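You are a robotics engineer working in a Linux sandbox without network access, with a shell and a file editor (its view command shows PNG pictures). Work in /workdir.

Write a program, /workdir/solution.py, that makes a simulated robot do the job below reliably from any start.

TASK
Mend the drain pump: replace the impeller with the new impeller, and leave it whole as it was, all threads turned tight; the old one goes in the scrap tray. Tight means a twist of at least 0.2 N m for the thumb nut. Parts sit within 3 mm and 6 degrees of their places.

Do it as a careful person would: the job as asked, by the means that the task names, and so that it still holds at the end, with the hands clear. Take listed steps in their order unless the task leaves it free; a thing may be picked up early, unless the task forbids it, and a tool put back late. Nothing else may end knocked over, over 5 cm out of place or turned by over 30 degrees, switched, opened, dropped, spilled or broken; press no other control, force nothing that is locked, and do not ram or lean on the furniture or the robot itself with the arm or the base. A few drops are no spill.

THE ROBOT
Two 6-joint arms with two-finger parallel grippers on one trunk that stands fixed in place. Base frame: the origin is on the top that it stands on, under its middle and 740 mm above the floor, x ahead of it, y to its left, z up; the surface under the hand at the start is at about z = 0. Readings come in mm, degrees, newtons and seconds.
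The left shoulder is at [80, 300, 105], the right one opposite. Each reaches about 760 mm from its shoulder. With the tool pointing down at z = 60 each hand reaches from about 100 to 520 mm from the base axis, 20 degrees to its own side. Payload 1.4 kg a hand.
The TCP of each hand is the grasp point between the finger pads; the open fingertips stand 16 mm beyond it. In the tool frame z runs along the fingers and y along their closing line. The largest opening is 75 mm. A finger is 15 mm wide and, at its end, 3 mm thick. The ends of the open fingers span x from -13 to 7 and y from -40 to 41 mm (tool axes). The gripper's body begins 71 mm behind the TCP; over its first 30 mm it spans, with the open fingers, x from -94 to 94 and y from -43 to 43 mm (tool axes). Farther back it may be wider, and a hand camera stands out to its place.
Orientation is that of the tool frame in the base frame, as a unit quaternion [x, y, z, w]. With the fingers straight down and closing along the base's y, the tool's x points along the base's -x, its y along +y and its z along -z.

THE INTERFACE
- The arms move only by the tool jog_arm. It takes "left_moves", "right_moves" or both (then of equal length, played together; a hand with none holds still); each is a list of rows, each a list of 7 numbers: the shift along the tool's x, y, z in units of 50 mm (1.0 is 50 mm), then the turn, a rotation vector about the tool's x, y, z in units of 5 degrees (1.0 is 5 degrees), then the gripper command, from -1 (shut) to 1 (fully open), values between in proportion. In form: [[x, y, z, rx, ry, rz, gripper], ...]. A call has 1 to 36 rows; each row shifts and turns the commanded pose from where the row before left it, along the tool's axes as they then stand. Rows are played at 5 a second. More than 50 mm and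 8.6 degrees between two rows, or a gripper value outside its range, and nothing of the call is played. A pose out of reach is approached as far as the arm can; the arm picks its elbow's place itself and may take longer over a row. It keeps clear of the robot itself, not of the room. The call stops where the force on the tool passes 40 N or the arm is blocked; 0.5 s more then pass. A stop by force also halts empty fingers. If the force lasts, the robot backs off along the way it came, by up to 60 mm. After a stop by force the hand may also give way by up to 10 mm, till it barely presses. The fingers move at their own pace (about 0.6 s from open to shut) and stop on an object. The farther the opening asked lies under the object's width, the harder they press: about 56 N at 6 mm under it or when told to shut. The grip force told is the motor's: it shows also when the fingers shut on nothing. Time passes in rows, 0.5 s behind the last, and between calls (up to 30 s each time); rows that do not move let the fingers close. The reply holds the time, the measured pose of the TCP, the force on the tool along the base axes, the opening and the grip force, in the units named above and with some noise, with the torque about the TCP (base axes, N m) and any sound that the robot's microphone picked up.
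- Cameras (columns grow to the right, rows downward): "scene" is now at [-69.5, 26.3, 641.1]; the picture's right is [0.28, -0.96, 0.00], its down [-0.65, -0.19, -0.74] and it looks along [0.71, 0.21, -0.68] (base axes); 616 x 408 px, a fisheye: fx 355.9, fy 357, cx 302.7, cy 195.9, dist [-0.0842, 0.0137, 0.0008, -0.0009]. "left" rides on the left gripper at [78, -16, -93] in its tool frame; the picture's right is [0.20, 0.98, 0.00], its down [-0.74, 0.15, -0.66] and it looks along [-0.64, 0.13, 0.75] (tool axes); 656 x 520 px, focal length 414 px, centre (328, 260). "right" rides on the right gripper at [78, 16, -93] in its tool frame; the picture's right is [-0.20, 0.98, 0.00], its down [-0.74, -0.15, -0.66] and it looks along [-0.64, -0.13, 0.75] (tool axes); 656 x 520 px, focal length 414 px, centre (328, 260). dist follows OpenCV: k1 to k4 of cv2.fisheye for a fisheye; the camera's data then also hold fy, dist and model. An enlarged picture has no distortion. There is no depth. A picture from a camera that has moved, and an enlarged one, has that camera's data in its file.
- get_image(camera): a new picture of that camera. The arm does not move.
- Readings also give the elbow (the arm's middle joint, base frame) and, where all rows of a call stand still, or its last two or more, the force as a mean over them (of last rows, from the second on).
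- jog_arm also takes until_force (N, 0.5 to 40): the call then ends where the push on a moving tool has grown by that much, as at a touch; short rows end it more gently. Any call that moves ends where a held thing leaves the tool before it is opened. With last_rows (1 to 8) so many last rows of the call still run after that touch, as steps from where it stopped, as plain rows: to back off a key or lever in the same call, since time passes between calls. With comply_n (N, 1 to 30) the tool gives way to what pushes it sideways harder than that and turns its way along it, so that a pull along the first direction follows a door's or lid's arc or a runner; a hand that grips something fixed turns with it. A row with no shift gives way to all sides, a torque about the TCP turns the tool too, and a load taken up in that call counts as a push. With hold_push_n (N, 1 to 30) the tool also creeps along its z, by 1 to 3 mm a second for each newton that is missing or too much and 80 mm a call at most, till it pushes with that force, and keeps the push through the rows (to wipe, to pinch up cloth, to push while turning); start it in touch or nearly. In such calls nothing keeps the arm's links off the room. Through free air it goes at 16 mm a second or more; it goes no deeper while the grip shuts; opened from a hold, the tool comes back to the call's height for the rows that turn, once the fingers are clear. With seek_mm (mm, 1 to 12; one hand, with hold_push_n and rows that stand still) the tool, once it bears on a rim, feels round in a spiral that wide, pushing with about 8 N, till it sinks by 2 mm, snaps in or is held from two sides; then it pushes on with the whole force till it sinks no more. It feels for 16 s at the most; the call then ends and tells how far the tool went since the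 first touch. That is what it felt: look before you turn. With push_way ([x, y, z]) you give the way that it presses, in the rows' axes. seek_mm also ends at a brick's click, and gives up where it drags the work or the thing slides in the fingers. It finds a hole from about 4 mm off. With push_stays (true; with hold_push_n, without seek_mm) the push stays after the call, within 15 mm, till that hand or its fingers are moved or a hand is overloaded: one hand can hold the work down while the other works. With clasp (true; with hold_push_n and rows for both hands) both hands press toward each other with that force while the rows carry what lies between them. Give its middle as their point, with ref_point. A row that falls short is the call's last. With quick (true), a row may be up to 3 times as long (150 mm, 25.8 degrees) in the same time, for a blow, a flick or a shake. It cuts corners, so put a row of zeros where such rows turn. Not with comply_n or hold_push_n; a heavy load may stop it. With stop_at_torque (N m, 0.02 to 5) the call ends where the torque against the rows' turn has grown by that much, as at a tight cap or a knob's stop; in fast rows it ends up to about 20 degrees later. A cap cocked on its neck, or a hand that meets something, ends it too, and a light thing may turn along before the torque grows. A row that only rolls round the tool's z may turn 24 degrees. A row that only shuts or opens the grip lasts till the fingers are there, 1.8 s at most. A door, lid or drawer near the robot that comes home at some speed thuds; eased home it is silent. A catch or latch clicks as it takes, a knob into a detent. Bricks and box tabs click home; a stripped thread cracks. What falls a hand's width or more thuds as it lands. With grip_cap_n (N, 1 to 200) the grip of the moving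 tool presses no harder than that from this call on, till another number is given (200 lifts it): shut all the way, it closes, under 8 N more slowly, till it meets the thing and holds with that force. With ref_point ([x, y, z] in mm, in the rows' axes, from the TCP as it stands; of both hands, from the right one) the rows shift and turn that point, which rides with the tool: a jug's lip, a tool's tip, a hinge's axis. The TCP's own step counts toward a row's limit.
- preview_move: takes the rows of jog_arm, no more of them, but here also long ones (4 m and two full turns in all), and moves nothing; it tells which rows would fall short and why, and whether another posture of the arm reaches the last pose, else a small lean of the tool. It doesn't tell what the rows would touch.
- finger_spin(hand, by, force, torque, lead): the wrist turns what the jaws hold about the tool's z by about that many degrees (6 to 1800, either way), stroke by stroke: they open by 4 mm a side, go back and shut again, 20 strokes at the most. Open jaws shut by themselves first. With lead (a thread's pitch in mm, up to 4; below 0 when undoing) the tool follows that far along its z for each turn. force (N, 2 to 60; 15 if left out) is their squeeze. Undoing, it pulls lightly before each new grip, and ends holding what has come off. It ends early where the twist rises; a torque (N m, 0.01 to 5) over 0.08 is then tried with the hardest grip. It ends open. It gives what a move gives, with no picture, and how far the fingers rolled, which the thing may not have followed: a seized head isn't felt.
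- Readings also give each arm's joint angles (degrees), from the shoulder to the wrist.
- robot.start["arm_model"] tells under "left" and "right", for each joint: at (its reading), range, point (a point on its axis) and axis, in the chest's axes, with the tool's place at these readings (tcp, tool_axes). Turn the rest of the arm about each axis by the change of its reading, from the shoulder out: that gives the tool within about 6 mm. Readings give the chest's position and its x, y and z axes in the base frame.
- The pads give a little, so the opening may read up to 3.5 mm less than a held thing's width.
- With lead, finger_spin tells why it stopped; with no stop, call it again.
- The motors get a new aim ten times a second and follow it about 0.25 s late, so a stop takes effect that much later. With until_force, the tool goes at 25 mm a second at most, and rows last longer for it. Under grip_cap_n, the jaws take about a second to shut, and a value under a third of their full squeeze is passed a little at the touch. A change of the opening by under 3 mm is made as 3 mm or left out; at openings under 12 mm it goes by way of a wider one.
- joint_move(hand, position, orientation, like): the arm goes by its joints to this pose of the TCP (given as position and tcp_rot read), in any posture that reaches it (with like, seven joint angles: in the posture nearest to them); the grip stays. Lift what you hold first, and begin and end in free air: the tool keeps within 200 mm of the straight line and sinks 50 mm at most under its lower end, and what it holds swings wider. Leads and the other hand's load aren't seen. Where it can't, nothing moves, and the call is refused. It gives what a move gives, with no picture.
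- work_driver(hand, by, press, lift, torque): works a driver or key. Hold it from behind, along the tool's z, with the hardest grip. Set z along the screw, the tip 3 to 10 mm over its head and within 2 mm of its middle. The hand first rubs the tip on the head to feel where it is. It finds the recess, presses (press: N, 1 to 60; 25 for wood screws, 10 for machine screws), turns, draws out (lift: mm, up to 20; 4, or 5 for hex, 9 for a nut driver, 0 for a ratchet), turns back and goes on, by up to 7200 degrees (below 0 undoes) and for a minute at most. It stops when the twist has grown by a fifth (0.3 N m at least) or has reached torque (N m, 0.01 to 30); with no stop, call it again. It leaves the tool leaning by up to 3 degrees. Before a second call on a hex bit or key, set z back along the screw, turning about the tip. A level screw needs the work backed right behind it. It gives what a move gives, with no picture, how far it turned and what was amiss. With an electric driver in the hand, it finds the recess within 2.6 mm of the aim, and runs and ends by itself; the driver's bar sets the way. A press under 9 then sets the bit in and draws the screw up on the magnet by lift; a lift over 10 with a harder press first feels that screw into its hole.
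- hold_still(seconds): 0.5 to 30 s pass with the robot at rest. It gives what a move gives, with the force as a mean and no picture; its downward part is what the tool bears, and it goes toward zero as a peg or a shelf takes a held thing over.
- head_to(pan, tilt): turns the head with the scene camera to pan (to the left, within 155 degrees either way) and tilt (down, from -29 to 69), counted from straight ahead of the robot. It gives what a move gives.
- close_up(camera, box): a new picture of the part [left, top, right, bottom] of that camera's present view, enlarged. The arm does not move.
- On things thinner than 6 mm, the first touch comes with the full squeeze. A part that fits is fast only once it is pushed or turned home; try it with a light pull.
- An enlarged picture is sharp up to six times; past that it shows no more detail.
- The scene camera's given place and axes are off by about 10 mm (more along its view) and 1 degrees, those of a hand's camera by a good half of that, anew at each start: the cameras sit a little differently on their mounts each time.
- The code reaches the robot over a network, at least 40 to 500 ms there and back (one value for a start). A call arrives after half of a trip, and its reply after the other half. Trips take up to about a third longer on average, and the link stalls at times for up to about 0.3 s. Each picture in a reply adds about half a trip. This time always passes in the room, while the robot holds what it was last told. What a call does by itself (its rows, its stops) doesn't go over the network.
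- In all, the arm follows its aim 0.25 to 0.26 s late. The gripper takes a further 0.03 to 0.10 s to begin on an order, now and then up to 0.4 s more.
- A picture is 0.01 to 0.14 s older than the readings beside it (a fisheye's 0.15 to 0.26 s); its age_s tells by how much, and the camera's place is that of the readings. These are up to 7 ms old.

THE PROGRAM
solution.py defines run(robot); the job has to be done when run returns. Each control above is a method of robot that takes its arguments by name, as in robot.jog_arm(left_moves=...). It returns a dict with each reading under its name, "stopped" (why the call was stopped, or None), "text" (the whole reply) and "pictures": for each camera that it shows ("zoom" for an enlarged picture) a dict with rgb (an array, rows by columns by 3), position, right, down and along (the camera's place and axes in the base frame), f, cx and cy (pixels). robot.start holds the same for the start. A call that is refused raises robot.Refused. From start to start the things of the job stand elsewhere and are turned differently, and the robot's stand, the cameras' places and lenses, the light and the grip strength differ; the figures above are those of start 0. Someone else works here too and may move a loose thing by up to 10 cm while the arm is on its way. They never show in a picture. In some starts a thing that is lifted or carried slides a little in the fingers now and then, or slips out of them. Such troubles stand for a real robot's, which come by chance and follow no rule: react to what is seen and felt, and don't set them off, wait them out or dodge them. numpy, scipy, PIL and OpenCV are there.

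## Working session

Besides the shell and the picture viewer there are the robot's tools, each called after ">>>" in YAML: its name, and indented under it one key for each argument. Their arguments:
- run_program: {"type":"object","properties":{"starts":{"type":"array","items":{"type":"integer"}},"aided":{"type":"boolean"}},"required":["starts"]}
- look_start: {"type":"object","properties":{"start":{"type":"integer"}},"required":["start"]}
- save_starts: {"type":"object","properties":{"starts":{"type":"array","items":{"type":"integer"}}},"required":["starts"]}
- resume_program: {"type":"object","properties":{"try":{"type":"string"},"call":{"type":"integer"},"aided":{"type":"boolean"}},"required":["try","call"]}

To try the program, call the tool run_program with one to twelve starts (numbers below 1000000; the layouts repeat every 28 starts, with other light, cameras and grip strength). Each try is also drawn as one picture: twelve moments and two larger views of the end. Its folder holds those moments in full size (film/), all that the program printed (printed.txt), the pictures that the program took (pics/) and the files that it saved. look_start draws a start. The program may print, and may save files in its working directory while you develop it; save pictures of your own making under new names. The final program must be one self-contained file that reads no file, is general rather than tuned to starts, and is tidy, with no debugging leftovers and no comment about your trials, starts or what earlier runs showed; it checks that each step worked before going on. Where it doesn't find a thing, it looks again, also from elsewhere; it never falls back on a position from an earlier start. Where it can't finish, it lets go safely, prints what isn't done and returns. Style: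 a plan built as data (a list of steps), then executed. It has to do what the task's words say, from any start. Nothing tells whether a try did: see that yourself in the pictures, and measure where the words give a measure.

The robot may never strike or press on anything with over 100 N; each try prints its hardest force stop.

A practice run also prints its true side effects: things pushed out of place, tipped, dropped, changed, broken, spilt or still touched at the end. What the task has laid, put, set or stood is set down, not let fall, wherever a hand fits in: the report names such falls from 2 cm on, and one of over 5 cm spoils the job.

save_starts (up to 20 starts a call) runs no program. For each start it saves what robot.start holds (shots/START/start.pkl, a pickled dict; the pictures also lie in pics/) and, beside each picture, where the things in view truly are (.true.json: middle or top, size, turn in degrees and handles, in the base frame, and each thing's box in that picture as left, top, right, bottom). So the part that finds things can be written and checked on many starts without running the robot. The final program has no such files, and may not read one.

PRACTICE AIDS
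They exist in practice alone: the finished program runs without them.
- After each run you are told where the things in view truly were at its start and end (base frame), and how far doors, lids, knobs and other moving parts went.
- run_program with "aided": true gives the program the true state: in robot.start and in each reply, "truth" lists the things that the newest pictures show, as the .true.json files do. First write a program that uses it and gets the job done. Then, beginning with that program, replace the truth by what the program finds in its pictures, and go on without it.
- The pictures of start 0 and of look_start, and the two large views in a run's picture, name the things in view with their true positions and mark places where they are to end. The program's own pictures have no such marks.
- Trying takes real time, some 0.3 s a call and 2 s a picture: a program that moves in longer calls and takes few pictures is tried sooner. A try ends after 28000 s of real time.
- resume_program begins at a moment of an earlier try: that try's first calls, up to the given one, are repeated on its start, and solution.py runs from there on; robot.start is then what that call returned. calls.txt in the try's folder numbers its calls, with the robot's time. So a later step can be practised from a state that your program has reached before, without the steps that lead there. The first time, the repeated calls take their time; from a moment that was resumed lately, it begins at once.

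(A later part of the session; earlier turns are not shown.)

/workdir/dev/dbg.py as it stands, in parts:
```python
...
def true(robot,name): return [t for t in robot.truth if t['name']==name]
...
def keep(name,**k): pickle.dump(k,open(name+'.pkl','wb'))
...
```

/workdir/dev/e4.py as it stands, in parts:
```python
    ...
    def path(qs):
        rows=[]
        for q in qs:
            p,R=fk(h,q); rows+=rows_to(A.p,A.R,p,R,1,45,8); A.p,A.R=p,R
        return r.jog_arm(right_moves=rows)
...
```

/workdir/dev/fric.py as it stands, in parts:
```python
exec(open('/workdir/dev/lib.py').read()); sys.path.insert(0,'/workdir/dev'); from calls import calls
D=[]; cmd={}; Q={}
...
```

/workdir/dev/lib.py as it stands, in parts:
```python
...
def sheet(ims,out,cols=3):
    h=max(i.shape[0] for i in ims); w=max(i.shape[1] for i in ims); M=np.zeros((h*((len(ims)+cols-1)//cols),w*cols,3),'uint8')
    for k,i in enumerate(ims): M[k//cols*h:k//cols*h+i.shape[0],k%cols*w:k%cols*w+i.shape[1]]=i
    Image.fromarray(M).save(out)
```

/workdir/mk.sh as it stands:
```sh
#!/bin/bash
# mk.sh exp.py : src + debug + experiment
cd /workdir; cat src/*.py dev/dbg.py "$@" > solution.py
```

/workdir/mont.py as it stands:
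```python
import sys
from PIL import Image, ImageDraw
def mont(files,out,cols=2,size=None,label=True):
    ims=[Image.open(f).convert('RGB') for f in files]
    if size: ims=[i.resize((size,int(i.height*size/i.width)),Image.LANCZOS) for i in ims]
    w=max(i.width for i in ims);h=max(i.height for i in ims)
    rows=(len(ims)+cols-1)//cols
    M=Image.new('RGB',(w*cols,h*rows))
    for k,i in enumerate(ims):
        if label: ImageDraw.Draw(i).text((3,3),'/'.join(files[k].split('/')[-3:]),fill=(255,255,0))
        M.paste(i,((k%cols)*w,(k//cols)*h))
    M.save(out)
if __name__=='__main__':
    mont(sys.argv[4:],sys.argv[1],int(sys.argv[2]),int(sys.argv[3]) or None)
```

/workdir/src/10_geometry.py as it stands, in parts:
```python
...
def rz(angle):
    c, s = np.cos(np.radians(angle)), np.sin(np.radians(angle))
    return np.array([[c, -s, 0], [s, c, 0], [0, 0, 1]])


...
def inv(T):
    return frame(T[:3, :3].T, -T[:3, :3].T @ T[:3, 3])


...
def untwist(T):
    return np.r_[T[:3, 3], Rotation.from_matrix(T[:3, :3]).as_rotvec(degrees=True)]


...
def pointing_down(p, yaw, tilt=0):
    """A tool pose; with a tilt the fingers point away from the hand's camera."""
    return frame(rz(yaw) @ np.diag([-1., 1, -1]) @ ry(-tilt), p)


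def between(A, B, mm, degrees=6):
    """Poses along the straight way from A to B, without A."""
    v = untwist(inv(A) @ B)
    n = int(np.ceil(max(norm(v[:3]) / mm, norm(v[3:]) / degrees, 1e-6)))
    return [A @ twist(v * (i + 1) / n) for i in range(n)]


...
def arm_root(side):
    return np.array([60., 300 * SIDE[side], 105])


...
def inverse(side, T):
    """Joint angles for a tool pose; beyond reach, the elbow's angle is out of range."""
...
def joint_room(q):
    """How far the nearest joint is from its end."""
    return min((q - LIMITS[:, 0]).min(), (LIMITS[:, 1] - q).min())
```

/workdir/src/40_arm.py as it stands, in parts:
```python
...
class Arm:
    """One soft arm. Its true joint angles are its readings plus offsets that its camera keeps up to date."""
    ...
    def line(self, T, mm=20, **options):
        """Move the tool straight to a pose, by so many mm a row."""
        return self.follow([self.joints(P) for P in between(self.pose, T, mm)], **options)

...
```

```bash
cd /workdir && for i in 9 10 11 12 13 14 15 16 17; do echo "--- e$i"; cat dev/e$i.py; done
```

```text
--- e9
def run(robot):
    r=Rec(robot); (A,),d=load_arm('/workdir/runs/011_start0/nuts.pkl',r); W=standing((250,50),-90)
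    for n,shape,z0,zp,spot in ((3,CHAMBER,95,108,(330,330)),(2,VOLUTE,65,78,(330,450))):
        S=pumpshape(n); T=pinch((250,50,zp),-90,15); A.opening=75
        A.line(shift(z=40)@T,12); A.sight(A.look(),S,W,wide=30); A.line(T,8); A.sight(A.look(),S,W); A.settle(T,1.5,1,2); pic=A.look(); A.sight(pic,S,W); keep_view(f'g{n}',A,pic)
        log('miss',untwist(inv(T)@A.pose))
        A.fingers(45); tell(r,'lint','volute'); G=inv(A.pose)@W@shift(z=z0); G,pic=held(A,shape,G); keep_view(f'h{n}',A,pic,G=G)
        P=A.pose; up=146-z0
        for k in (1,2,3):
            A.line(shift(z=up*k/3)@P,5); G,pic=held(A,shape,G); tell(r,'lint','volute','seal')
        keep_view(f'u{n}',A,pic,G=G)
        A.line(shift(0,110,up+10)@P,25); jmove(A,standing(spot,-90,100)@inv(G)); jmove(A,standing(spot,-90,40)@inv(G)); G,pic=held(A,shape,G)
        setdown(A,standing(spot,-90)@inv(G)); release(A,75,60); pic=A.look(); keep_view(f'p{n}',A,pic); tell(r,'lint','volute')
        jmove(A,pointing_down((250,220,190),-90,15)); jmove(A,pointing_down((250,70,185),-90,15)); pic=A.look(); A.sight(pic,pumpshape(n-1),W,wide=50); keep_view(f'v{n-1}',A,pic)
        zoom(r,'left',pic,(250,50,z0),80); zoom(r,'left',pic,(250,96,138),60)
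        save_arm(f'n{n-1}',A)
    for k,(yaw,z) in enumerate(((-90,125),(-45,160),(0,160),(0,115))):
        A.opening=50; A.line(pinch((250,50,z),yaw,15),15); pic=A.look(); A.sight(pic,pumpshape(1),W,wide=30); keep_view(f'i{k}',A,pic); zoom(r,'left',pic,(250,50,75),80)
    log(r.truth); save_arm('open',A)
--- e10
def run(robot):
    r=Rec(robot); (A,),d=load_arm('/workdir/runs/012_start0/open.pkl',r); W=standing((250,50),-90)
    A.line(shift(z=60)@A.pose,20); jmove(A,pointing_down((200,300,190),0,15))
    B=Arm.__new__(Arm); st=r.start; r.start=dict(r.hold_still(seconds=.5),pictures=r.get_image(camera='right')['pictures']); B.__init__(r,'right'); B.resume_command()
    B.line(pointing_down((270,-280,150),20,10),30); log(B.find_eye(),untwist(inv(B.mount)@B.eye))
    S=pumpshape(1); yaw=50
    jmove(B,pinch((230,-60,185),yaw,20)); B.sight(B.look(),S,W,wide=70)
    B.opening=32; jmove(B,pinch((250,50,170),yaw,20)); B.sight(B.look(),S,W,wide=40)
    T=pinch((250,50,86),yaw,20); log(B.joints(T))
    B.line(shift(z=20)@T,12); B.sight(B.look(),S,W); B.line(T,7); pic=B.look(); B.sight(pic,S,W); B.settle(T,1.5,1,2); pic=B.look(); B.sight(pic,S,W); keep_view('g',B,pic); log('miss',untwist(inv(T)@B.pose))
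    save_arm('pre',A,B)
    B.fingers(0); P=B.pose; G=inv(P)@W@shift(z=64); B.look(); tell(r,'impeller','seal')
    for k in range(1,12):
        B.line(shift(z=5*k)@P,5); log('rise',B.pose[2,3]-P[2,3])
        if B.pose[2,3]-P[2,3]>25: break
    pic=B.look(); B.sight(pic,S,W); keep_view('u',B,pic); tell(r,'impeller','seal'); zoom(r,'right',pic,(250,50,75),70)
    B.line(shift(z=60)@B.pose,15); jmove(B,pinch((269,-249,170),0,20)); jmove(B,pinch((269,-249,70),0,20)); pic=B.look(); keep_view('t',B,pic)
    setdown(B,shift(z=4-(B.pose@G)[2,3])@B.pose); release(B,32,80); pic=B.look(); keep_view('t2',B,pic); tell(r,'impeller')
    jmove(B,pinch((230,-60,185),yaw,20)); 
    for k,(yaw,z) in enumerate(((50,170),(50,120),(20,110),(90,120))):
        B.line(pinch((250,50,z),yaw,20),20); pic=B.look(); B.sight(pic,S,W,wide=30); keep_view(f's{k}',B,pic); zoom(r,'right',pic,(250,50,70),55)
    B.line(shift(z=50)@B.pose,20); jmove(B,pinch((200,-131,170),60,15)); 
    for k,(yaw,z) in enumerate(((60,110),(100,70),(60,55))):
        jmove(B,pinch((130,-131,z),yaw,10)); pic=B.look(); keep_view(f'n{k}',B,pic); zoom(r,'right',pic,(130,-131,12),70)
    log(r.truth); save_arm('bare',A,B)
--- e11
def run(robot):
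    r=Rec(robot); (A,B),d=load_arm('/workdir/runs/013_start0/pre.pkl',r); W=standing((250,50),-90); Rec.n=310
    B.note(r.hold_still(seconds=.5)); B.resume_command(); S=pumpshape(1)
    for k,(yaw,z) in enumerate(((50,120),(20,105),(90,120))):
        B.line(pinch((250,50,z),yaw,20),20); pic=B.look(); B.sight(pic,S,W,wide=30); keep_view(f's{k}',B,pic); zoom(r,'right',pic,(250,50,70),55)
    B.line(shift(z=50)@B.pose,20); jmove(B,pinch((200,-131,170),60,15)); 
    for k,(yaw,z) in enumerate(((60,110),(100,70),(60,50))):
        jmove(B,pinch((130,-131,z),yaw,10)); pic=B.look(); keep_view(f'n{k}',B,pic); zoom(r,'right',pic,(130,-131,12),70)
    log(r.truth); save_arm('bare',A,B)
--- e12
def run(robot):
    r=Rec(robot); (A,B),d=load_arm('/workdir/runs/014_start0/bare.pkl',r); W=standing((250,50),-90); S=pumpshape(1); I=impeller('white')
    B.line(shift(z=30)@B.pose); G=pick(B,I,standing((130,-131),-40),13.5,60,10,34,0,(0,20,40))
    a=heading(B.pose@G); seat=W@shift(z=64); seat=min((seat@frame(rz(k*60)) for k in range(6)),key=lambda s: abs(wrap(heading(s)-a+20)))
    B.line(shift(z=100)@B.pose); jmove(B,shift(-60,-60,70)@seat@inv(G)); B.line(shift(z=50)@seat@inv(G),25); B.sight(B.look(),S,W,[(I,inv(B.eye)@G)],wide=40)
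    G=mate(B,S,W,I,G,seat,15); tell(r,'new imp'); save_arm('hover',A,B,G=G,seat=seat)
    o=B.line(shift(z=-5)@seat@inv(G),2.5,until_force=6); G,e=gauge(B,S,W,I,G,seat,False); tell(r,'new imp')
    for n in (10,20,30):
        B.note(r.jog_arm(right_moves=B.rows([B.command]*8),hold_push_n=n,push_way=(B.pose[:3,:3].T@[0,0,-1]).tolist())); G,e=gauge(B,S,W,I,G,seat,False); tell(r,'new imp')
    save_arm('pushed',A,B,G=G,seat=seat)
--- e13
def run(robot):
    r=Rec(robot); (A,B),d=load_arm('/workdir/runs/015_start0/pushed.pkl',r); W=standing((250,50),-90); I=impeller('white')
    B.note(r.jog_arm(right_moves=B.rows([B.command]*2))); B.command=forward('right',B.q); B.fingers(34); pic=B.look(); keep_view('i0',B,pic); tell(r,'new imp')
    B.line(shift(z=20)@B.pose,10); pic=B.look(); B.sight(pic,pumpshape(1),W,wide=30); keep_view('i1',B,pic); B.line(shift(z=60)@B.pose,20); B.resume_command(); jmove(B,pointing_down((200,-300,190),0,15))
    S=pumpshape(1)+moved(I,shift(z=64))
    for shape,z0,zt,spot,yaw,n in ((VOLUTE,65,7,(339,443),-90,'vol'),(CHAMBER,95,6,(331,324),-88,'cha')):
        place=standing(spot,yaw); A.opening=75; jmove(A,shift(z=120)@tips(act(place,(0,0,zt)),yaw,15))
        G=pick(A,shape,place,zt,yaw,15,75,45); seat=W@shift(z=z0)
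        A.line(shift(z=70)@A.pose,25); jmove(A,shift(0,130,160-z0)@seat@inv(G)); A.line(shift(z=160-z0)@seat@inv(G),25); A.sight(A.look(),S,W,[(shape,inv(A.eye)@G)],wide=40)
        G=mate(A,S,W,shape,G,seat,138-z0); tell(r,'vol','lint'); save_arm('hover'+n,A,B,G=G,seat=seat)
        o=A.line(shift(z=138-z0-14)@seat@inv(G),2.5,until_force=6); G,e=gauge(A,S,W,shape,G,seat,False); tell(r,'vol','lint')
        if e[2]>138-z0-4: log('STUCK'); return
        o=A.line(shift(z=-8)@seat@inv(G),4,until_force=8); G,e=gauge(A,S,W,shape,G,seat,False); tell(r,'vol','lint','seal')
        A.fingers(75); S=S+moved(shape,shift(z=z0)); pic=A.look(); A.sight(pic,S,W); keep_view(n+'0',A,pic); A.line(shift(z=160-z0-zt)@A.pose,15); A.resume_command(); pic=A.look(); A.sight(pic,S,W); keep_view(n+'1',A,pic); tell(r,'vol','lint','seal')
        jmove(A,pointing_down((250,220,190),-90,15)); save_arm(n,A,B)
--- e14
def run(robot):
    r=Rec(robot); (A,B),d=load_arm('/workdir/runs/016_start0/hovervol.pkl',r); W=standing((250,50),-90); I=impeller('white'); G=d['G']
    A.note(r.hold_still(seconds=.5)); A.resume_command()
    S=pumpshape(1)+moved(I,shift(z=64))
    for shape,z0,zt,spot,yaw,n in ((VOLUTE,65,7,(339,443),-90,'vol'),(CHAMBER,95,6,(331,324),-88,'cha')):
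        seat=W@shift(z=z0)
        if n=='cha':
            place=standing(spot,yaw); A.opening=75; jmove(A,shift(z=120)@tips(act(place,(0,0,zt)),yaw,15))
            G=pick(A,shape,place,zt,yaw,15,75,45)
            A.line(shift(z=70)@A.pose,25); jmove(A,shift(0,130,160-z0)@seat@inv(G))
        A.line(shift(z=160-z0)@seat@inv(G),25); A.sight(A.look(),S,W,[(shape,inv(A.eye)@G)],wide=40)
        G=mate(A,S,W,shape,G,seat,140-z0); tell(r,'vol','lint'); save_arm('hover'+n,A,B,G=G,seat=seat)
        o=A.line(shift(z=138-z0-14)@seat@inv(G),2.5,until_force=6); G,e=gauge(A,S,W,shape,G,seat,False); tell(r,'vol','lint')
        if e[2]>138-z0-4: log('STUCK'); return
        o=A.line(shift(z=-8)@seat@inv(G),4,until_force=8); G,e=gauge(A,S,W,shape,G,seat,False); tell(r,'vol','lint','seal')
        A.fingers(75); S=S+moved(shape,shift(z=z0)); pic=A.look(); A.sight(pic,S,W); keep_view(n+'0',A,pic); A.line(shift(z=160-z0-zt)@A.pose,15); pic=A.look(); A.sight(pic,S,W); keep_view(n+'1',A,pic); tell(r,'vol','lint','seal')
        jmove(A,pointing_down((250,220,190),-90,15)); save_arm(n,A,B)
    place=standing((228,206)); A.opening=45; jmove(A,tips((228,206,120),-30,10)); G=pick(A,NUT,place,5,-30,10,45,20)
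    seat=standing((250,96),heading(A.pose@G)+70,125)
    A.line(shift(z=130)@A.pose,30); jmove(A,shift(z=40)@seat@inv(G)); A.sight(A.look(),S,W,[(NUT,inv(A.eye)@G)],wide=40)
    G=mate(A,S,W,NUT,G,seat,15,True); tell(r,'nut'); save_arm('hovernut',A,B,G=G,seat=seat)
    o=A.line(shift(z=-3)@seat@inv(G),2,until_force=5); G,e=gauge(A,S,W,NUT,G,seat,True); tell(r,'nut'); save_arm('onnut',A,B,G=G,seat=seat)
--- e15
def run(robot):
    r=Rec(robot); (A,B),d=load_arm('/workdir/runs/017_start0/onnut.pkl',r); W=standing((250,50),-90); G=d['G']; seat=d['seat']; S=pumpshape(3)
    for z in (9,4,0):
        A.line(shift(z=z)@seat@inv(G),2); G,e=gauge(A,S,W,NUT,G,seat,True); tell(r,'nut')
    if e[2]>8: log('STUCK'); return
    rise=5.2; P=lambda yaw,dz=0: tips((250,96,128.5+dz),yaw,10)
    def arc(a,b,step=22,dz=0): return qrows(A,[A.joints(P(y,dz)) for y in np.linspace(a,b,int(abs(b-a)/step)+2)[1:]])
    y0=heading(A.pose@frame(rz(180))); log('yaw',y0,heading(A.pose))
    A.opening=38; A.jog(A.rows([A.command]*3)); A.look(); tell(r,'nut'); A.jog(arc(40,50,22,2),quick=True)
    for k in range(14):
        pic=A.look(); N=inv(pic.camera)@W@shift(-STUD,0,125+rise)
        A.sight(pic,S,W,[(NUT,N)]); N=inv(pic.camera)@W@shift(-STUD,0,125+rise)
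        f=pic.fit(lambda T: pic.edges(NUT,T),N,spread(.3,.3,2,.3,.3,.01)); rise=(inv(W)@pic.camera@f.pose)[2,3]-125; log('rise',rise); tell(r,'nut'); keep_view(f'n{k}',A,pic); save_arm(f'k{k}',A,B)
        A.opening=23; A.jog(A.rows([A.command]*3)+arc(50,-160,22,-2),quick=True)
        A.opening=38; A.jog(A.rows([A.command]*3)+arc(-160,50,22,0),quick=True)
--- e16
def run(robot):
    r=Rec(robot); (A,B),d=load_arm('/workdir/runs/018_start0/k10.pkl',r); W=standing((250,50),-90); S=pumpshape(3)
    P=lambda yaw,dz=0: tips((250,96,128.5+dz),yaw,10)
    def arc(a,b,step=22,dz=0): return (qrows if step>10 else lambda A,p: A.rows([forward(A.side,q) for q in p],40,8.3))(A,[A.joints(P(y,dz)) for y in np.linspace(a,b,int(abs(b-a)/step)+2)[1:]]) # qrows(A,[A.joints(P(y,dz)) for y in np.linspace(a,b,int(abs(b-a)/step)+2)[1:]])
    A.opening=0; A.jog(A.rows([A.command]*4)); A.jog(arc(50,-50,8))
    for a in range(-50,-165,-5):
        A.jog(arc(a,a-5,8)+A.rows([P(0)]*0)); o=A.note(r.hold_still(seconds=.5)); log('   yaw',a-5,'lag',wrap(heading(A.pose)-180-(a-5)).round(1),'M',A.moment,o.get('heard'))
        if a%15==0: A.look(); tell(r,'nut')
    A.opening=38; A.jog(A.rows([A.command]*3)+arc(-165,50,22,0),quick=True); A.opening=0; A.jog(A.rows([A.command]*4))
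    for a in range(50,-100,-8):
        o=A.jog(arc(a,a-8,9)); log('   yaw',a-8,'lag',wrap(heading(A.pose)-180-(a-8)).round(1),'M',A.moment,o.get('heard'))
        if a%3==0: A.look(); tell(r,'nut')
--- e17
def run(robot):
    r=Rec(robot); (A,B),d=load_arm('/workdir/runs/018_start0/k7.pkl',r); W=standing((250,50),-90); S=pumpshape(3)
    P=lambda yaw,dz=0: tips((250,96,128.5+dz),yaw,10)
    def arc(a,b,step=22,dz=0): return qrows(A,[A.joints(P(y,dz)) for y in np.linspace(a,b,int(abs(b-a)/step)+2)[1:]])
    for k in range(7):
        A.opening=15; A.jog(A.rows([A.command]*2))
        R=arc(50,-160,22,-1); o=A.note(r.jog_arm(left_moves=R,quick=True,stop_at_torque=.35)); y=wrap(heading(A.pose)-180); log('yaw',y,o.get('heard'))
        if o['stopped']:
            A.resume_command()
        A.opening=38; A.jog(A.rows([A.command]*3)+arc(y,50,22,0),quick=True); A.look(); tell(r,'nut')
    o=r.preview_move(left_moves=[[0,0,-1,0,0,0,1],[3,0,0,0,0,0,1],[0,4,0,0,0,0,1],[0,0,4,0,0,0,1],[0,0,-4,0,0,0,1]]); log(o)
```

```bash
cd /workdir && ls shots shots/0 shots/0/pics runs; cat shots/0/pics/000_scene.true.json; cat shots/0/pics/000_scene.json; python3 - <<'E'
import json,glob
for s in range(18):
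    T={}
    for f in glob.glob(f'shots/{s}/pics/*.true.json'):
        d=json.load(open(f))
        for t in (d if isinstance(d,list) else d.get('things',d)):
            T.setdefault(t['name'],t)
    print(s,[(n,[round(x) for x in t.get('centre',t.get('top',[0,0,0]))],round(t.get('yaw',0))) for n,t in T.items() if n in('pump volute','new impeller','scrap tray','pump leaflet')])
E
```

```text
runs:
002_start0
004_start0
005_start0
006_start0
007_start1
007_start3
007_start8
008_start0
009_start0
010_start0
011_start0
012_start0
013_start0
014_start0
015_start0
016_start0
017_start0
018_start0
019_start0
020_start0
021_start0

shots:
0
1
10
11
12
13
14
15
16
17
2
3
4
5
6
7
8
9

shots/0:
pics
start.pkl

shots/0/pics:
000_left.json
000_left.png
000_left.true.json
000_right.json
000_right.png
000_right.true.json
000_scene.json
000_scene.png
000_scene.true.json
{"time_s": 0.0, "things": [{"name": "pump volute", "centre": [250.0, 44.0, 80.0], "size": [120.0, 56.0, 30.0], "yaw": -90.0, "tilt": 0, "foot_top_z": [65.0, 95.0], "box": [312, 299, 376, 321]}, {"name": "lint chamber", "centre": [250.0, 57.0, 112.0], "size": [122.0, 56.0, 34.0], "yaw": -90.0, "tilt": 0, "foot_top_z": [95.0, 129.0], "box": [298, 279, 370, 315]}, {"name": "new impeller", "centre": [130.0, -131.0, 12.0], "size": [38.0, 38.0, 24.0], "yaw": -48.0, "tilt": 0, "foot_top_z": [0.0, 24.0], "box": [399, 381, 423, 403]}, {"name": "thumb nut", "centre": [250.0, 96.0, 132.0], "size": [26.0, 26.0, 15.0], "yaw": -90.0, "tilt": 0, "foot_top_z": [125.0, 140.0], "box": [307, 275, 323, 290]}, {"name": "thumb nut", "centre": [250.0, 4.0, 132.0], "size": [26.0, 26.0, 15.0], "yaw": -90.0, "tilt": 0, "foot_top_z": [125.0, 140.0], "box": [359, 286, 376, 302]}, {"name": "scrap", "top": [269.0, -249.0, 4.0], "size": [104.0, 94.0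], "yaw": -51.0}, {"name": "scrap tray", "centre": [269.0, -249.0, 11.0], "size": [110.0, 100.0, 22.0], "yaw": -51.0, "tilt": 0, "foot_top_z": [0.0, 22.0], "box": [436, 304, 508, 372]}, {"name": "pump leaflet", "centre": [521.0, 12.0, 133.0], "size": [420.0, 193.0, 265.0], "yaw": -94.0, "tilt": 0, "foot_top_z": [0.0, 265.0], "box": [281, 107, 487, 287]}]}{"position": [-69.5, 26.3, 641.1], "right": [0.2791, -0.9603, 0.0], "down": [-0.6506, -0.1891, -0.7355], "along": [0.7062, 0.2053, -0.6776], "f": 355.9, "cx": 302.7, "cy": 195.9, "fy": 357.0, "dist": [-0.0842, 0.0137, 0.0008, -0.0009], "model": "fisheye", "age_s": 0.173}0 [('pump volute', [250, 44, 80], -90), ('new impeller', [130, -131, 12], -48), ('scrap tray', [269, -249, 11], -51), ('pump leaflet', [521, 12, 133], -94)]
1 [('pump volute', [250, 44, 80], -90), ('new impeller', [84, 70, 12], -54), ('scrap tray', [252, -119, 11], -104), ('pump leaflet', [527, 80, 133], -80)]
2 [('pump volute', [200, 44, 80], -90), ('pump leaflet', [477, -18, 133], -90), ('scrap tray', [141, -164, 11], -149)]
3 [('pump volute', [250, 44, 80], -90), ('new impeller', [46, -100, 12], 122), ('pump leaflet', [503, 146, 133], -94), ('scrap tray', [152, -140, 11], 171)]
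4 [('pump volute', [250, -6, 80], -90), ('new impeller', [96, -176, 12], -144), ('scrap tray', [277, -218, 11], -66), ('pump leaflet', [553, -126, 133], -84)]
5 [('pump volute', [250, 144, 80], -90), ('new impeller', [148, -9, 12], -61), ('pump leaflet', [512, 26, 133], -82), ('scrap tray', [230, -130, 11], -112)]
6 [('pump volute', [250, 144, 80], -90), ('new impeller', [270, 284, 12], 110), ('scrap tray', [183, -157, 11], 29), ('pump leaflet', [516, 80, 133], -77)]
7 [('pump volute', [250, 44, 80], -90), ('new impeller', [63, -88, 12], 0), ('scrap tray', [233, -228, 11], -92), ('pump leaflet', [541, 42, 133], -85)]
8 [('pump volute', [250, 44, 80], -90), ('new impeller', [82, -53, 12], 31), ('pump leaflet', [512, 72, 133], -103), ('scrap tray', [251, -133, 11], -96)]
9 [('pump volute', [100, -94, 80], 90), ('new impeller', [-12, -121, 12], 108), ('scrap tray', [253, 97, 11], -14)]
10 [('pump volute', [250, 144, 80], -90), ('new impeller', [264, -5, 12], 172), ('pump leaflet', [461, 205, 133], -100), ('scrap tray', [128, 61, 11], 108)]
11 [('pump volute', [250, 44, 80], -90), ('new impeller', [251, -79, 12], -7), ('scrap tray', [248, -233, 11], -79), ('pump leaflet', [413, 69, 133], -89)]
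12 [('pump volute', [250, 44, 80], -90), ('new impeller', [119, 102, 12], 35), ('pump leaflet', [519, 79, 133], -79), ('scrap tray', [178, -109, 11], -76)]
13 [('pump volute', [200, -6, 80], -90), ('new impeller', [186, -187, 12], 94), ('scrap tray', [287, -192, 11], -75), ('pump leaflet', [525, -17, 133], -93)]
14 [('pump volute', [250, 44, 80], -90), ('new impeller', [282, -125, 12], -129), ('pump leaflet', [512, 105, 133], -75), ('scrap tray', [171, -111, 11], -88)]
15 [('pump volute', [250, -6, 80], -90), ('new impeller', [158, -270, 12], 89), ('scrap tray', [294, -227, 11], -113), ('pump leaflet', [509, -52, 133], -92)]
16 [('pump volute', [200, -156, 80], -90), ('new impeller', [250, -290, 12], -11), ('scrap tray', [185, -436, 11], -75), ('pump leaflet', [436, -43, 133], -98)]
17 [('pump volute', [200, -6, 80], -90), ('new impeller', [61, -107, 12], -130), ('scrap tray', [171, -169, 11], -5), ('pump leaflet', [427, 25, 133], -91)]
```

View /workdir/start0/pics/000_scene.png

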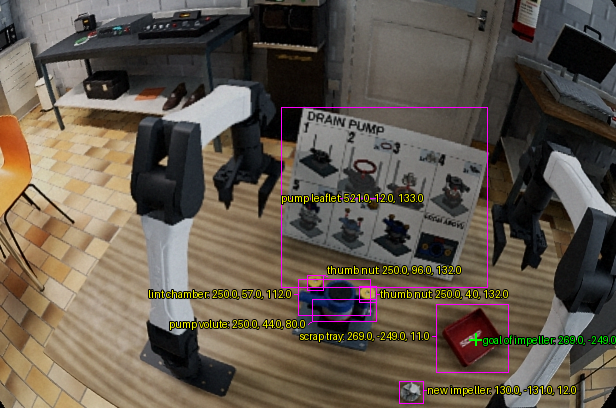

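```bash
cd /workdir && python3 mont.py /tmp/m.png 4 460 $(for s in 1 2 3 6 9 10 11 12 13 15 16 17; do echo shots/$s/pics/000_scene.png; done); ls runs/007_start1 runs/007_start1/pics | head -60; cat dev/e5.py dev/e6.py | head -60
```

```text
runs/007_start1:
film
film.png
pics
printed.txt
solution.py

runs/007_start1/pics:
000_left.json
000_left.png
000_right.json
000_right.png
000_scene.json
000_scene.png
def pumpshape(n):
    parts=[BASE,moved(VOLUTE,shift(z=65)),moved(CHAMBER,shift(z=95)),moved(NUT,shift(STUD,0,125)),moved(NUT,shift(-STUD,0,125))]
    return sum(parts[:n],[])
def run(robot):
    r=Rec(robot); A=Arm(r,'left'); W=standing((250,50),-90); S=pumpshape(5)
    A.line(pointing_down((270,280,150),-20,10),30); log(A.find_eye(),untwist(inv(A.mount)@A.eye))
    for T in (pointing_down((240,140,175),-80,12),pointing_down((250,96,170),-60,5)):
        A.line(T,30); A.settle(T); A.sight(A.look(),S,W,wide=60); log('off',A.offsets)
    T=pointing_down((250,96,160),-60); A.opening=40; A.line(T); A.settle(T); A.sight(A.look(),S,W); A.settle(T,.7);log('off',A.offsets,A.pose[:3,3])
    T=pointing_down((250,96,145),-60); A.line(T,5); A.settle(T); A.sight(A.look(),S,W); A.settle(T,.7);log('off',A.offsets,A.pose[:3,3])
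    save_arm('s1',A)
    for k in range(4):
        o=A.note(r.finger_spin(hand='left',by=-720,force=20,lead=-1)); log(A.q,A.pose[:3,3]); A.look(); tell(r,'nut')
def pumpshape(n):
    parts=[BASE,moved(VOLUTE,shift(z=65)),moved(CHAMBER,shift(z=95)),moved(NUT,shift(STUD,0,125)),moved(NUT,shift(-STUD,0,125))]
    return sum(parts[:n],[])
def run(robot):
    r=Rec(robot); (A,),d=load_arm('/workdir/runs/008_start0/s1.pkl',r); W=standing((250,50),-90); S=pumpshape(4)
    z=144.5; P=lambda yaw,dz=0: pointing_down((250,96,z+dz),yaw)
    def arc(a,b,step=7.5,dz=0,**k): return A.follow([A.joints(P(y,dz)) for y in np.linspace(a,b,int(abs(b-a)/step)+2)[1:]],**k)
    A.opening=36; arc(-60,-130); rise=0
    for k in range(12):
        pic=A.look(); N=inv(pic.camera)@W@shift(-STUD,0,125+rise)
        A.sight(pic,S,W,[(NUT,N)]); N=inv(pic.camera)@W@shift(-STUD,0,125+rise)
        f=pic.fit(lambda T: pic.edges(NUT,T),N,spread(.3,.3,2,.3,.3,.01)); rise=(inv(W)@pic.camera@f.pose)[2,3]-125
        log('rise',rise,'off',A.offsets,'at',A.pose[:3,3]); tell(r,'nut'); z=144.5+rise
        A.settle(P(-130),1.5,1,2)
        A.fingers(20 if k==0 else 23.5); 
        if k==0:
            for a in range(-130,-100,3): arc(a,a+3)
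            arc(-100,30)
        else: arc(-130,30)
        log('at',A.pose[:3,3]); A.fingers(36); arc(30,-130)
        save_arm(f'k{k}',A,rise=rise)
```

View /tmp/m.png

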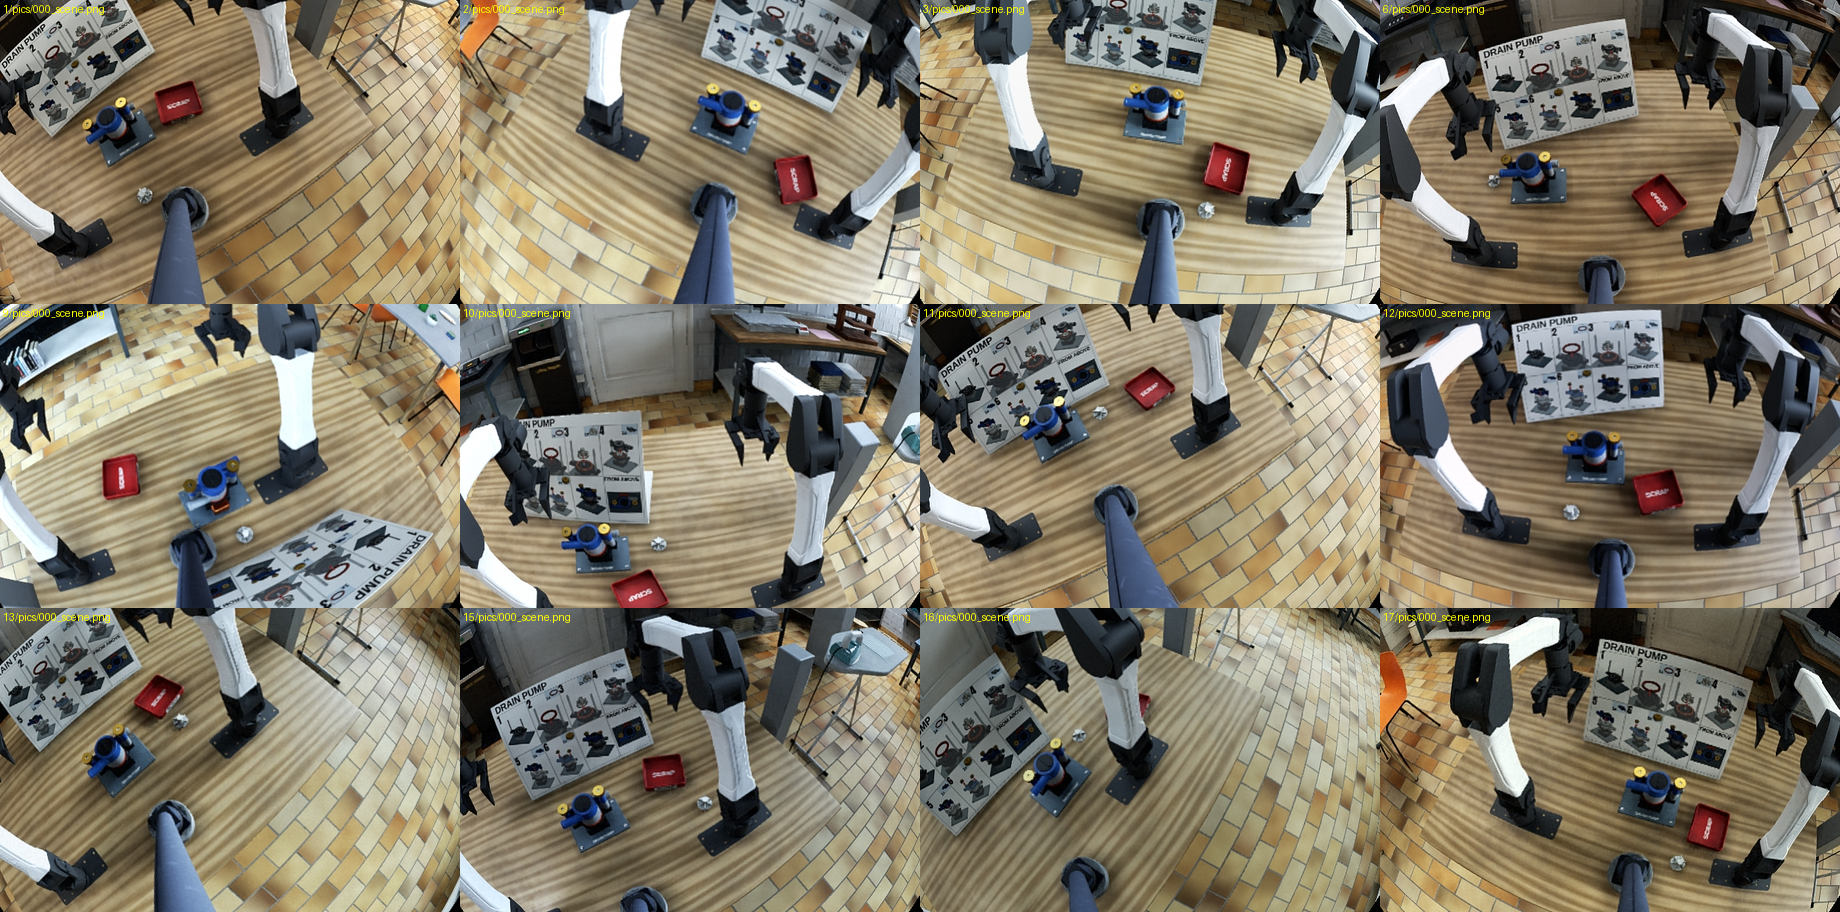

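```bash
cd /workdir && cat > dev/e18.py <<'E'
def run(robot):
    r=robot; B=Arm(r,'right'); A=Arm(r,'left'); out=[]
    def pics(tag,pan,tilt):
        r.head_to(pan=pan,tilt=tilt); d=r.get_image(camera='scene')['pictures']['scene']
        keep(tag,scene=d,zooms=[r.close_up(camera='scene',box=b)['pictures']['zoom'] for b in ([0,0,408,408],[208,0,616,408])],q={a.side:a.q for a in (A,B)})
    pics('v0',0,62); pics('v1',-70,55)
    B.line(pointing_down((300,-200,110),20,0),30); A.line(pointing_down((220,330,150),10,10),30); pics('v2',0,62)
    rng=np.random.default_rng(0); root=arm_root('right')
    def pv(path):
        rows=[]; c=B.command
        for T in path: rows.append([*(untwist(inv(c)@T)/[50,50,50,5,5,5]).tolist(),g]); c=T
        try: o=r.preview_move(right_moves=rows)
        except r.Refused as e: return str(e)
        return o['text']
    n=0
    while n<420:
        kind=('root','mast','arm')[n%7//3]; g=rng.choice([0.,1.]); z=rng.uniform(20,150); tilt=rng.uniform(-10,20); rel=rng.uniform(-112,112)
        if kind=='root':
            az=rng.uniform(-40,70); a=root[:2]+rz(az)[:2,0]*260; b=root[:2]+rz(az)[:2,0]*60; yaw=az+rel
        elif kind=='mast':
            az=rng.uniform(-75,40); a=np.array([-15,0])+rz(az)[:2,0]*190; b=np.array([-15,0])+rz(az)[:2,0]*20; d=(a+b)/2-root[:2]; yaw=np.degrees(np.arctan2(d[1],d[0]))+rel
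        else:
            a=np.array([rng.uniform(80,250),40]); b=a+[0,260]; d=a-root[:2]; yaw=np.degrees(np.arctan2(d[1],d[0]))+rel*.8; z=min(z,90)
        P0,P1=pointing_down((*a,z),yaw,tilt),pointing_down((*b,z),yaw,tilt)
        if min(joint_room(inverse('right',T)) for T in between(B.command,P0,30)+between(P0,P1,20)[:5])<2: continue
        n+=1; out.append(dict(kind=kind,g=g,P0=P0,P1=P1,text=pv([P0,P1]),text2=pv([P0,between(P0,P1,20)[-2]]) if n%10==0 else None))
    keep('guard',out=out,ql=A.q,c=B.command)
E
./mk.sh dev/e18.py
```

```text
(no output)
```

>>> run_program:
  starts: [0]

```text
start 0: the program ran to its end; ended at 131 s after 476 calls; force stops 0; side effects: none; picture: runs/022_start0/film.png
truly, at the start (base frame, mm): pump volute middle [250.0, 44.0, 80.0], turned -90.0 degrees; lint chamber middle [250.0, 57.0, 112.0], turned -90.0 degrees; new impeller middle [130.0, -131.0, 12.0], turned -48.0 degrees; thumb nut middle [250.0, 96.0, 132.0], turned -90.0 degrees; thumb nut middle [250.0, 4.0, 132.0], turned -90.0 degrees; scrap top [269.0, -249.0, 4.0], turned -51.0 degrees; scrap tray middle [269.0, -249.0, 11.0], turned -51.0 degrees; pump leaflet middle [521.0, 12.0, 133.0], turned -94.0 degrees
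truly, at the end (base frame, mm): pump volute middle [250.0, 44.0, 80.0], turned -90.0 degrees; lint chamber middle [250.0, 57.0, 112.0], turned -90.0 degrees; new impeller middle [130.0, -131.0, 12.0], turned -48.0 degrees; thumb nut middle [250.0, 96.0, 132.0], turned -90.0 degrees; thumb nut middle [250.0, 4.0, 132.0], turned -90.0 degrees; scrap top [269.0, -249.0, 4.0], turned -51.0 degrees; scrap tray middle [269.0, -249.0, 11.0], turned -51.0 degrees; pump leaflet middle [521.0, 12.0, 133.0], turned -94.0 degrees
```

```bash
cd /workdir && cat > /tmp/a.py <<'E'
import sys; sys.path.insert(0,'/workdir/dev'); from lib import *
d=pickle.load(open('runs/022_start0/guard.pkl','rb'))
for o in d['out'][:21]: print(o['kind'],o['text'].replace('\n',' | ')[:330])
print(d['out'][9]['text2'])
ims=[]
for v in ('v0','v1','v2'):
    x=pickle.load(open(f'runs/022_start0/{v}.pkl','rb')); ims+=[x['scene']['rgb']]+[z['rgb'] for z in x['zooms']]; print({k:v for k,v in x['scene'].items() if k!='rgb'},{k:v for k,v in x['zooms'][0].items() if k!='rgb'})
sheet(ims,'/tmp/m.png',3)
E
python3 /tmp/a.py
```

```text
root right hand would fall short: row 2 (row 2: the arm would meet the robot's body; short by 78.0 mm and 0.0 degrees; no clear posture reaches the last pose from here)
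root right hand would fall short: row 2 (row 2: the arm would meet the robot's body; short by 36.0 mm and 0.0 degrees; no clear posture reaches the last pose from here)
root right hand would fall short: row 2 (row 2: the arm would meet the robot's body; short by 44.0 mm and 0.0 degrees; no clear posture reaches the last pose from here)
mast right hand would fall short: row 2 (row 2: the arm would meet the robot's body; short by 90.0 mm and 0.0 degrees; no clear posture reaches the last pose from here)
mast right hand would fall short: row 2 (row 2: the arm would meet the robot's body; short by 57.0 mm and 0.0 degrees; no clear posture reaches the last pose from here; it does with the tool turned by [0.0, 30.0, 0.0] degrees about the base axes)
mast right hand would fall short: row 2 (row 2: the arm would meet the robot's body; short by 15.0 mm and 0.0 degrees; no clear posture reaches the last pose from here)
arm right hand would fall short: row 2 (row 2: joint 4 at its end (1 is at the shoulder); short by 134.0 mm and 0.0 degrees; no clear posture reaches the last pose from here)
root right hand would fall short: row 2 (row 2: the arm would meet the robot's body; short by 126.0 mm and 0.0 degrees; no clear posture reaches the last pose from here)
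root right hand would fall short: row 2 (row 2: the arm would meet the robot's body; short by 12.0 mm and 0.0 degrees; no clear posture reaches the last pose from here)
root right hand would fall short: row 2 (row 2: the arm would meet the robot's body; short by 38.0 mm and 0.0 degrees; no clear posture reaches the last pose from here)
mast right hand would fall short: row 2 (row 2: the arm would meet the robot's body; short by 65.0 mm and 0.0 degrees; no clear posture reaches the last pose from here)
mast right hand would fall short: row 2 (row 2: the arm would meet the robot's body; short by 92.0 mm and 0.0 degrees; no clear posture reaches the last pose from here)
mast right hand would fall short: row 2 (row 2: the arm would meet the robot's body; short by 128.0 mm and 0.0 degrees; no clear posture reaches the last pose from here)
arm right hand would fall short: row 1, 2 (row 1: the arm would meet the robot's body; short by 21.0 mm and 1.0 degrees; no clear posture reaches the last pose from here)
root right hand would fall short: row 2 (row 2: the arm would meet the robot's body; short by 73.0 mm and 0.0 degrees; no clear posture reaches the last pose from here)
root right hand would fall short: row 2 (row 2: the arm would meet the robot's body; short by 75.0 mm and 0.0 degrees; no clear posture reaches the last pose from here)
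root right hand would fall short: row 2 (row 2: joint 4 at its end (1 is at the shoulder); short by 20.0 mm and 0.0 degrees; no clear posture reaches the last pose from here)
mast right hand would fall short: row 2 (row 2: the arm would meet the robot's body; short by 46.0 mm and 0.0 degrees; no clear posture reaches the last pose from here)
mast right hand would fall short: row 2 (row 2: the arm would meet the robot's body; short by 61.0 mm and 0.0 degrees; no clear posture reaches the last pose from here; it does with the tool turned by [-27.0, 12.0, 0.0] degrees about the base axes)
mast right hand would fall short: row 2 (row 2: the arm would meet the robot's body; short by 70.0 mm and 0.0 degrees; no clear posture reaches the last pose from here)
arm right hand would fall short: row 2 (row 2: joint 4 at its end (1 is at the shoulder); short by 154.0 mm and 0.0 degrees; no clear posture reaches the last pose from here)
right hand would fall short: row 2 (row 2: the arm would meet the robot's body; short by 17.0 mm and 0.0 degrees; no clear posture reaches the last pose from here; it does with the tool turned by [16.0, 25.0, 0.0] degrees about the base axes)
{'position': array([-88.4,   0. , 613. ]), 'right': array([ 0., -1.,  0.]), 'down': array([-0.88, -0.  , -0.47]), 'along': array([ 0.47,  0.  , -0.88]), 'f': 355.9, 'cx': 302.7, 'cy': 195.9, 'fy': 357.0, 'dist': array([-0.08,  0.01,  0.  , -0.  ]), 'model': 'fisheye', 'age_s': 0.17} {'position': array([-88.4,   0. , 613. ]), 'right': array([ 0., -1.,  0.]), 'down': array([-0.88, -0.  , -0.47]), 'along': array([ 0.47,  0.  , -0.88]), 'f': 191.3, 'cx': 410.2, 'cy': 205.4, 'age_s': 0.188}
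{'position': array([-132.3,  -75.9,  622.2]), 'right': array([-0.94, -0.34,  0.  ]), 'down': array([-0.28,  0.77, -0.57]), 'along': array([ 0.2 , -0.54, -0.82]), 'f': 355.9, 'cx': 302.7, 'cy': 195.9, 'fy': 357.0, 'dist': array([-0.08,  0.01,  0.  , -0.  ]), 'model': 'fisheye', 'age_s': 0.183} {'position': array([-132.3,  -75.9,  622.2]), 'right': array([-0.94, -0.34,  0.  ]), 'down': array([-0.28,  0.77, -0.57]), 'along': array([ 0.2 , -0.54, -0.82]), 'f': 191.3, 'cx': 410.2, 'cy': 205.4, 'age_s': 0.168}
{'position': array([-88.4,  -0.2, 613. ]), 'right': array([-0., -1.,  0.]), 'down': array([-0.88,  0.  , -0.47]), 'along': array([ 0.47, -0.  , -0.88]), 'f': 355.9, 'cx': 302.7, 'cy': 195.9, 'fy': 357.0, 'dist': array([-0.08,  0.01,  0.  , -0.  ]), 'model': 'fisheye', 'age_s': 0.183} {'position': array([-88.4,  -0.2, 613. ]), 'right': array([-0., -1.,  0.]), 'down': array([-0.88,  0.  , -0.47]), 'along': array([ 0.47, -0.  , -0.88]), 'f': 191.3, 'cx': 410.2, 'cy': 205.4, 'age_s': 0.178}
```

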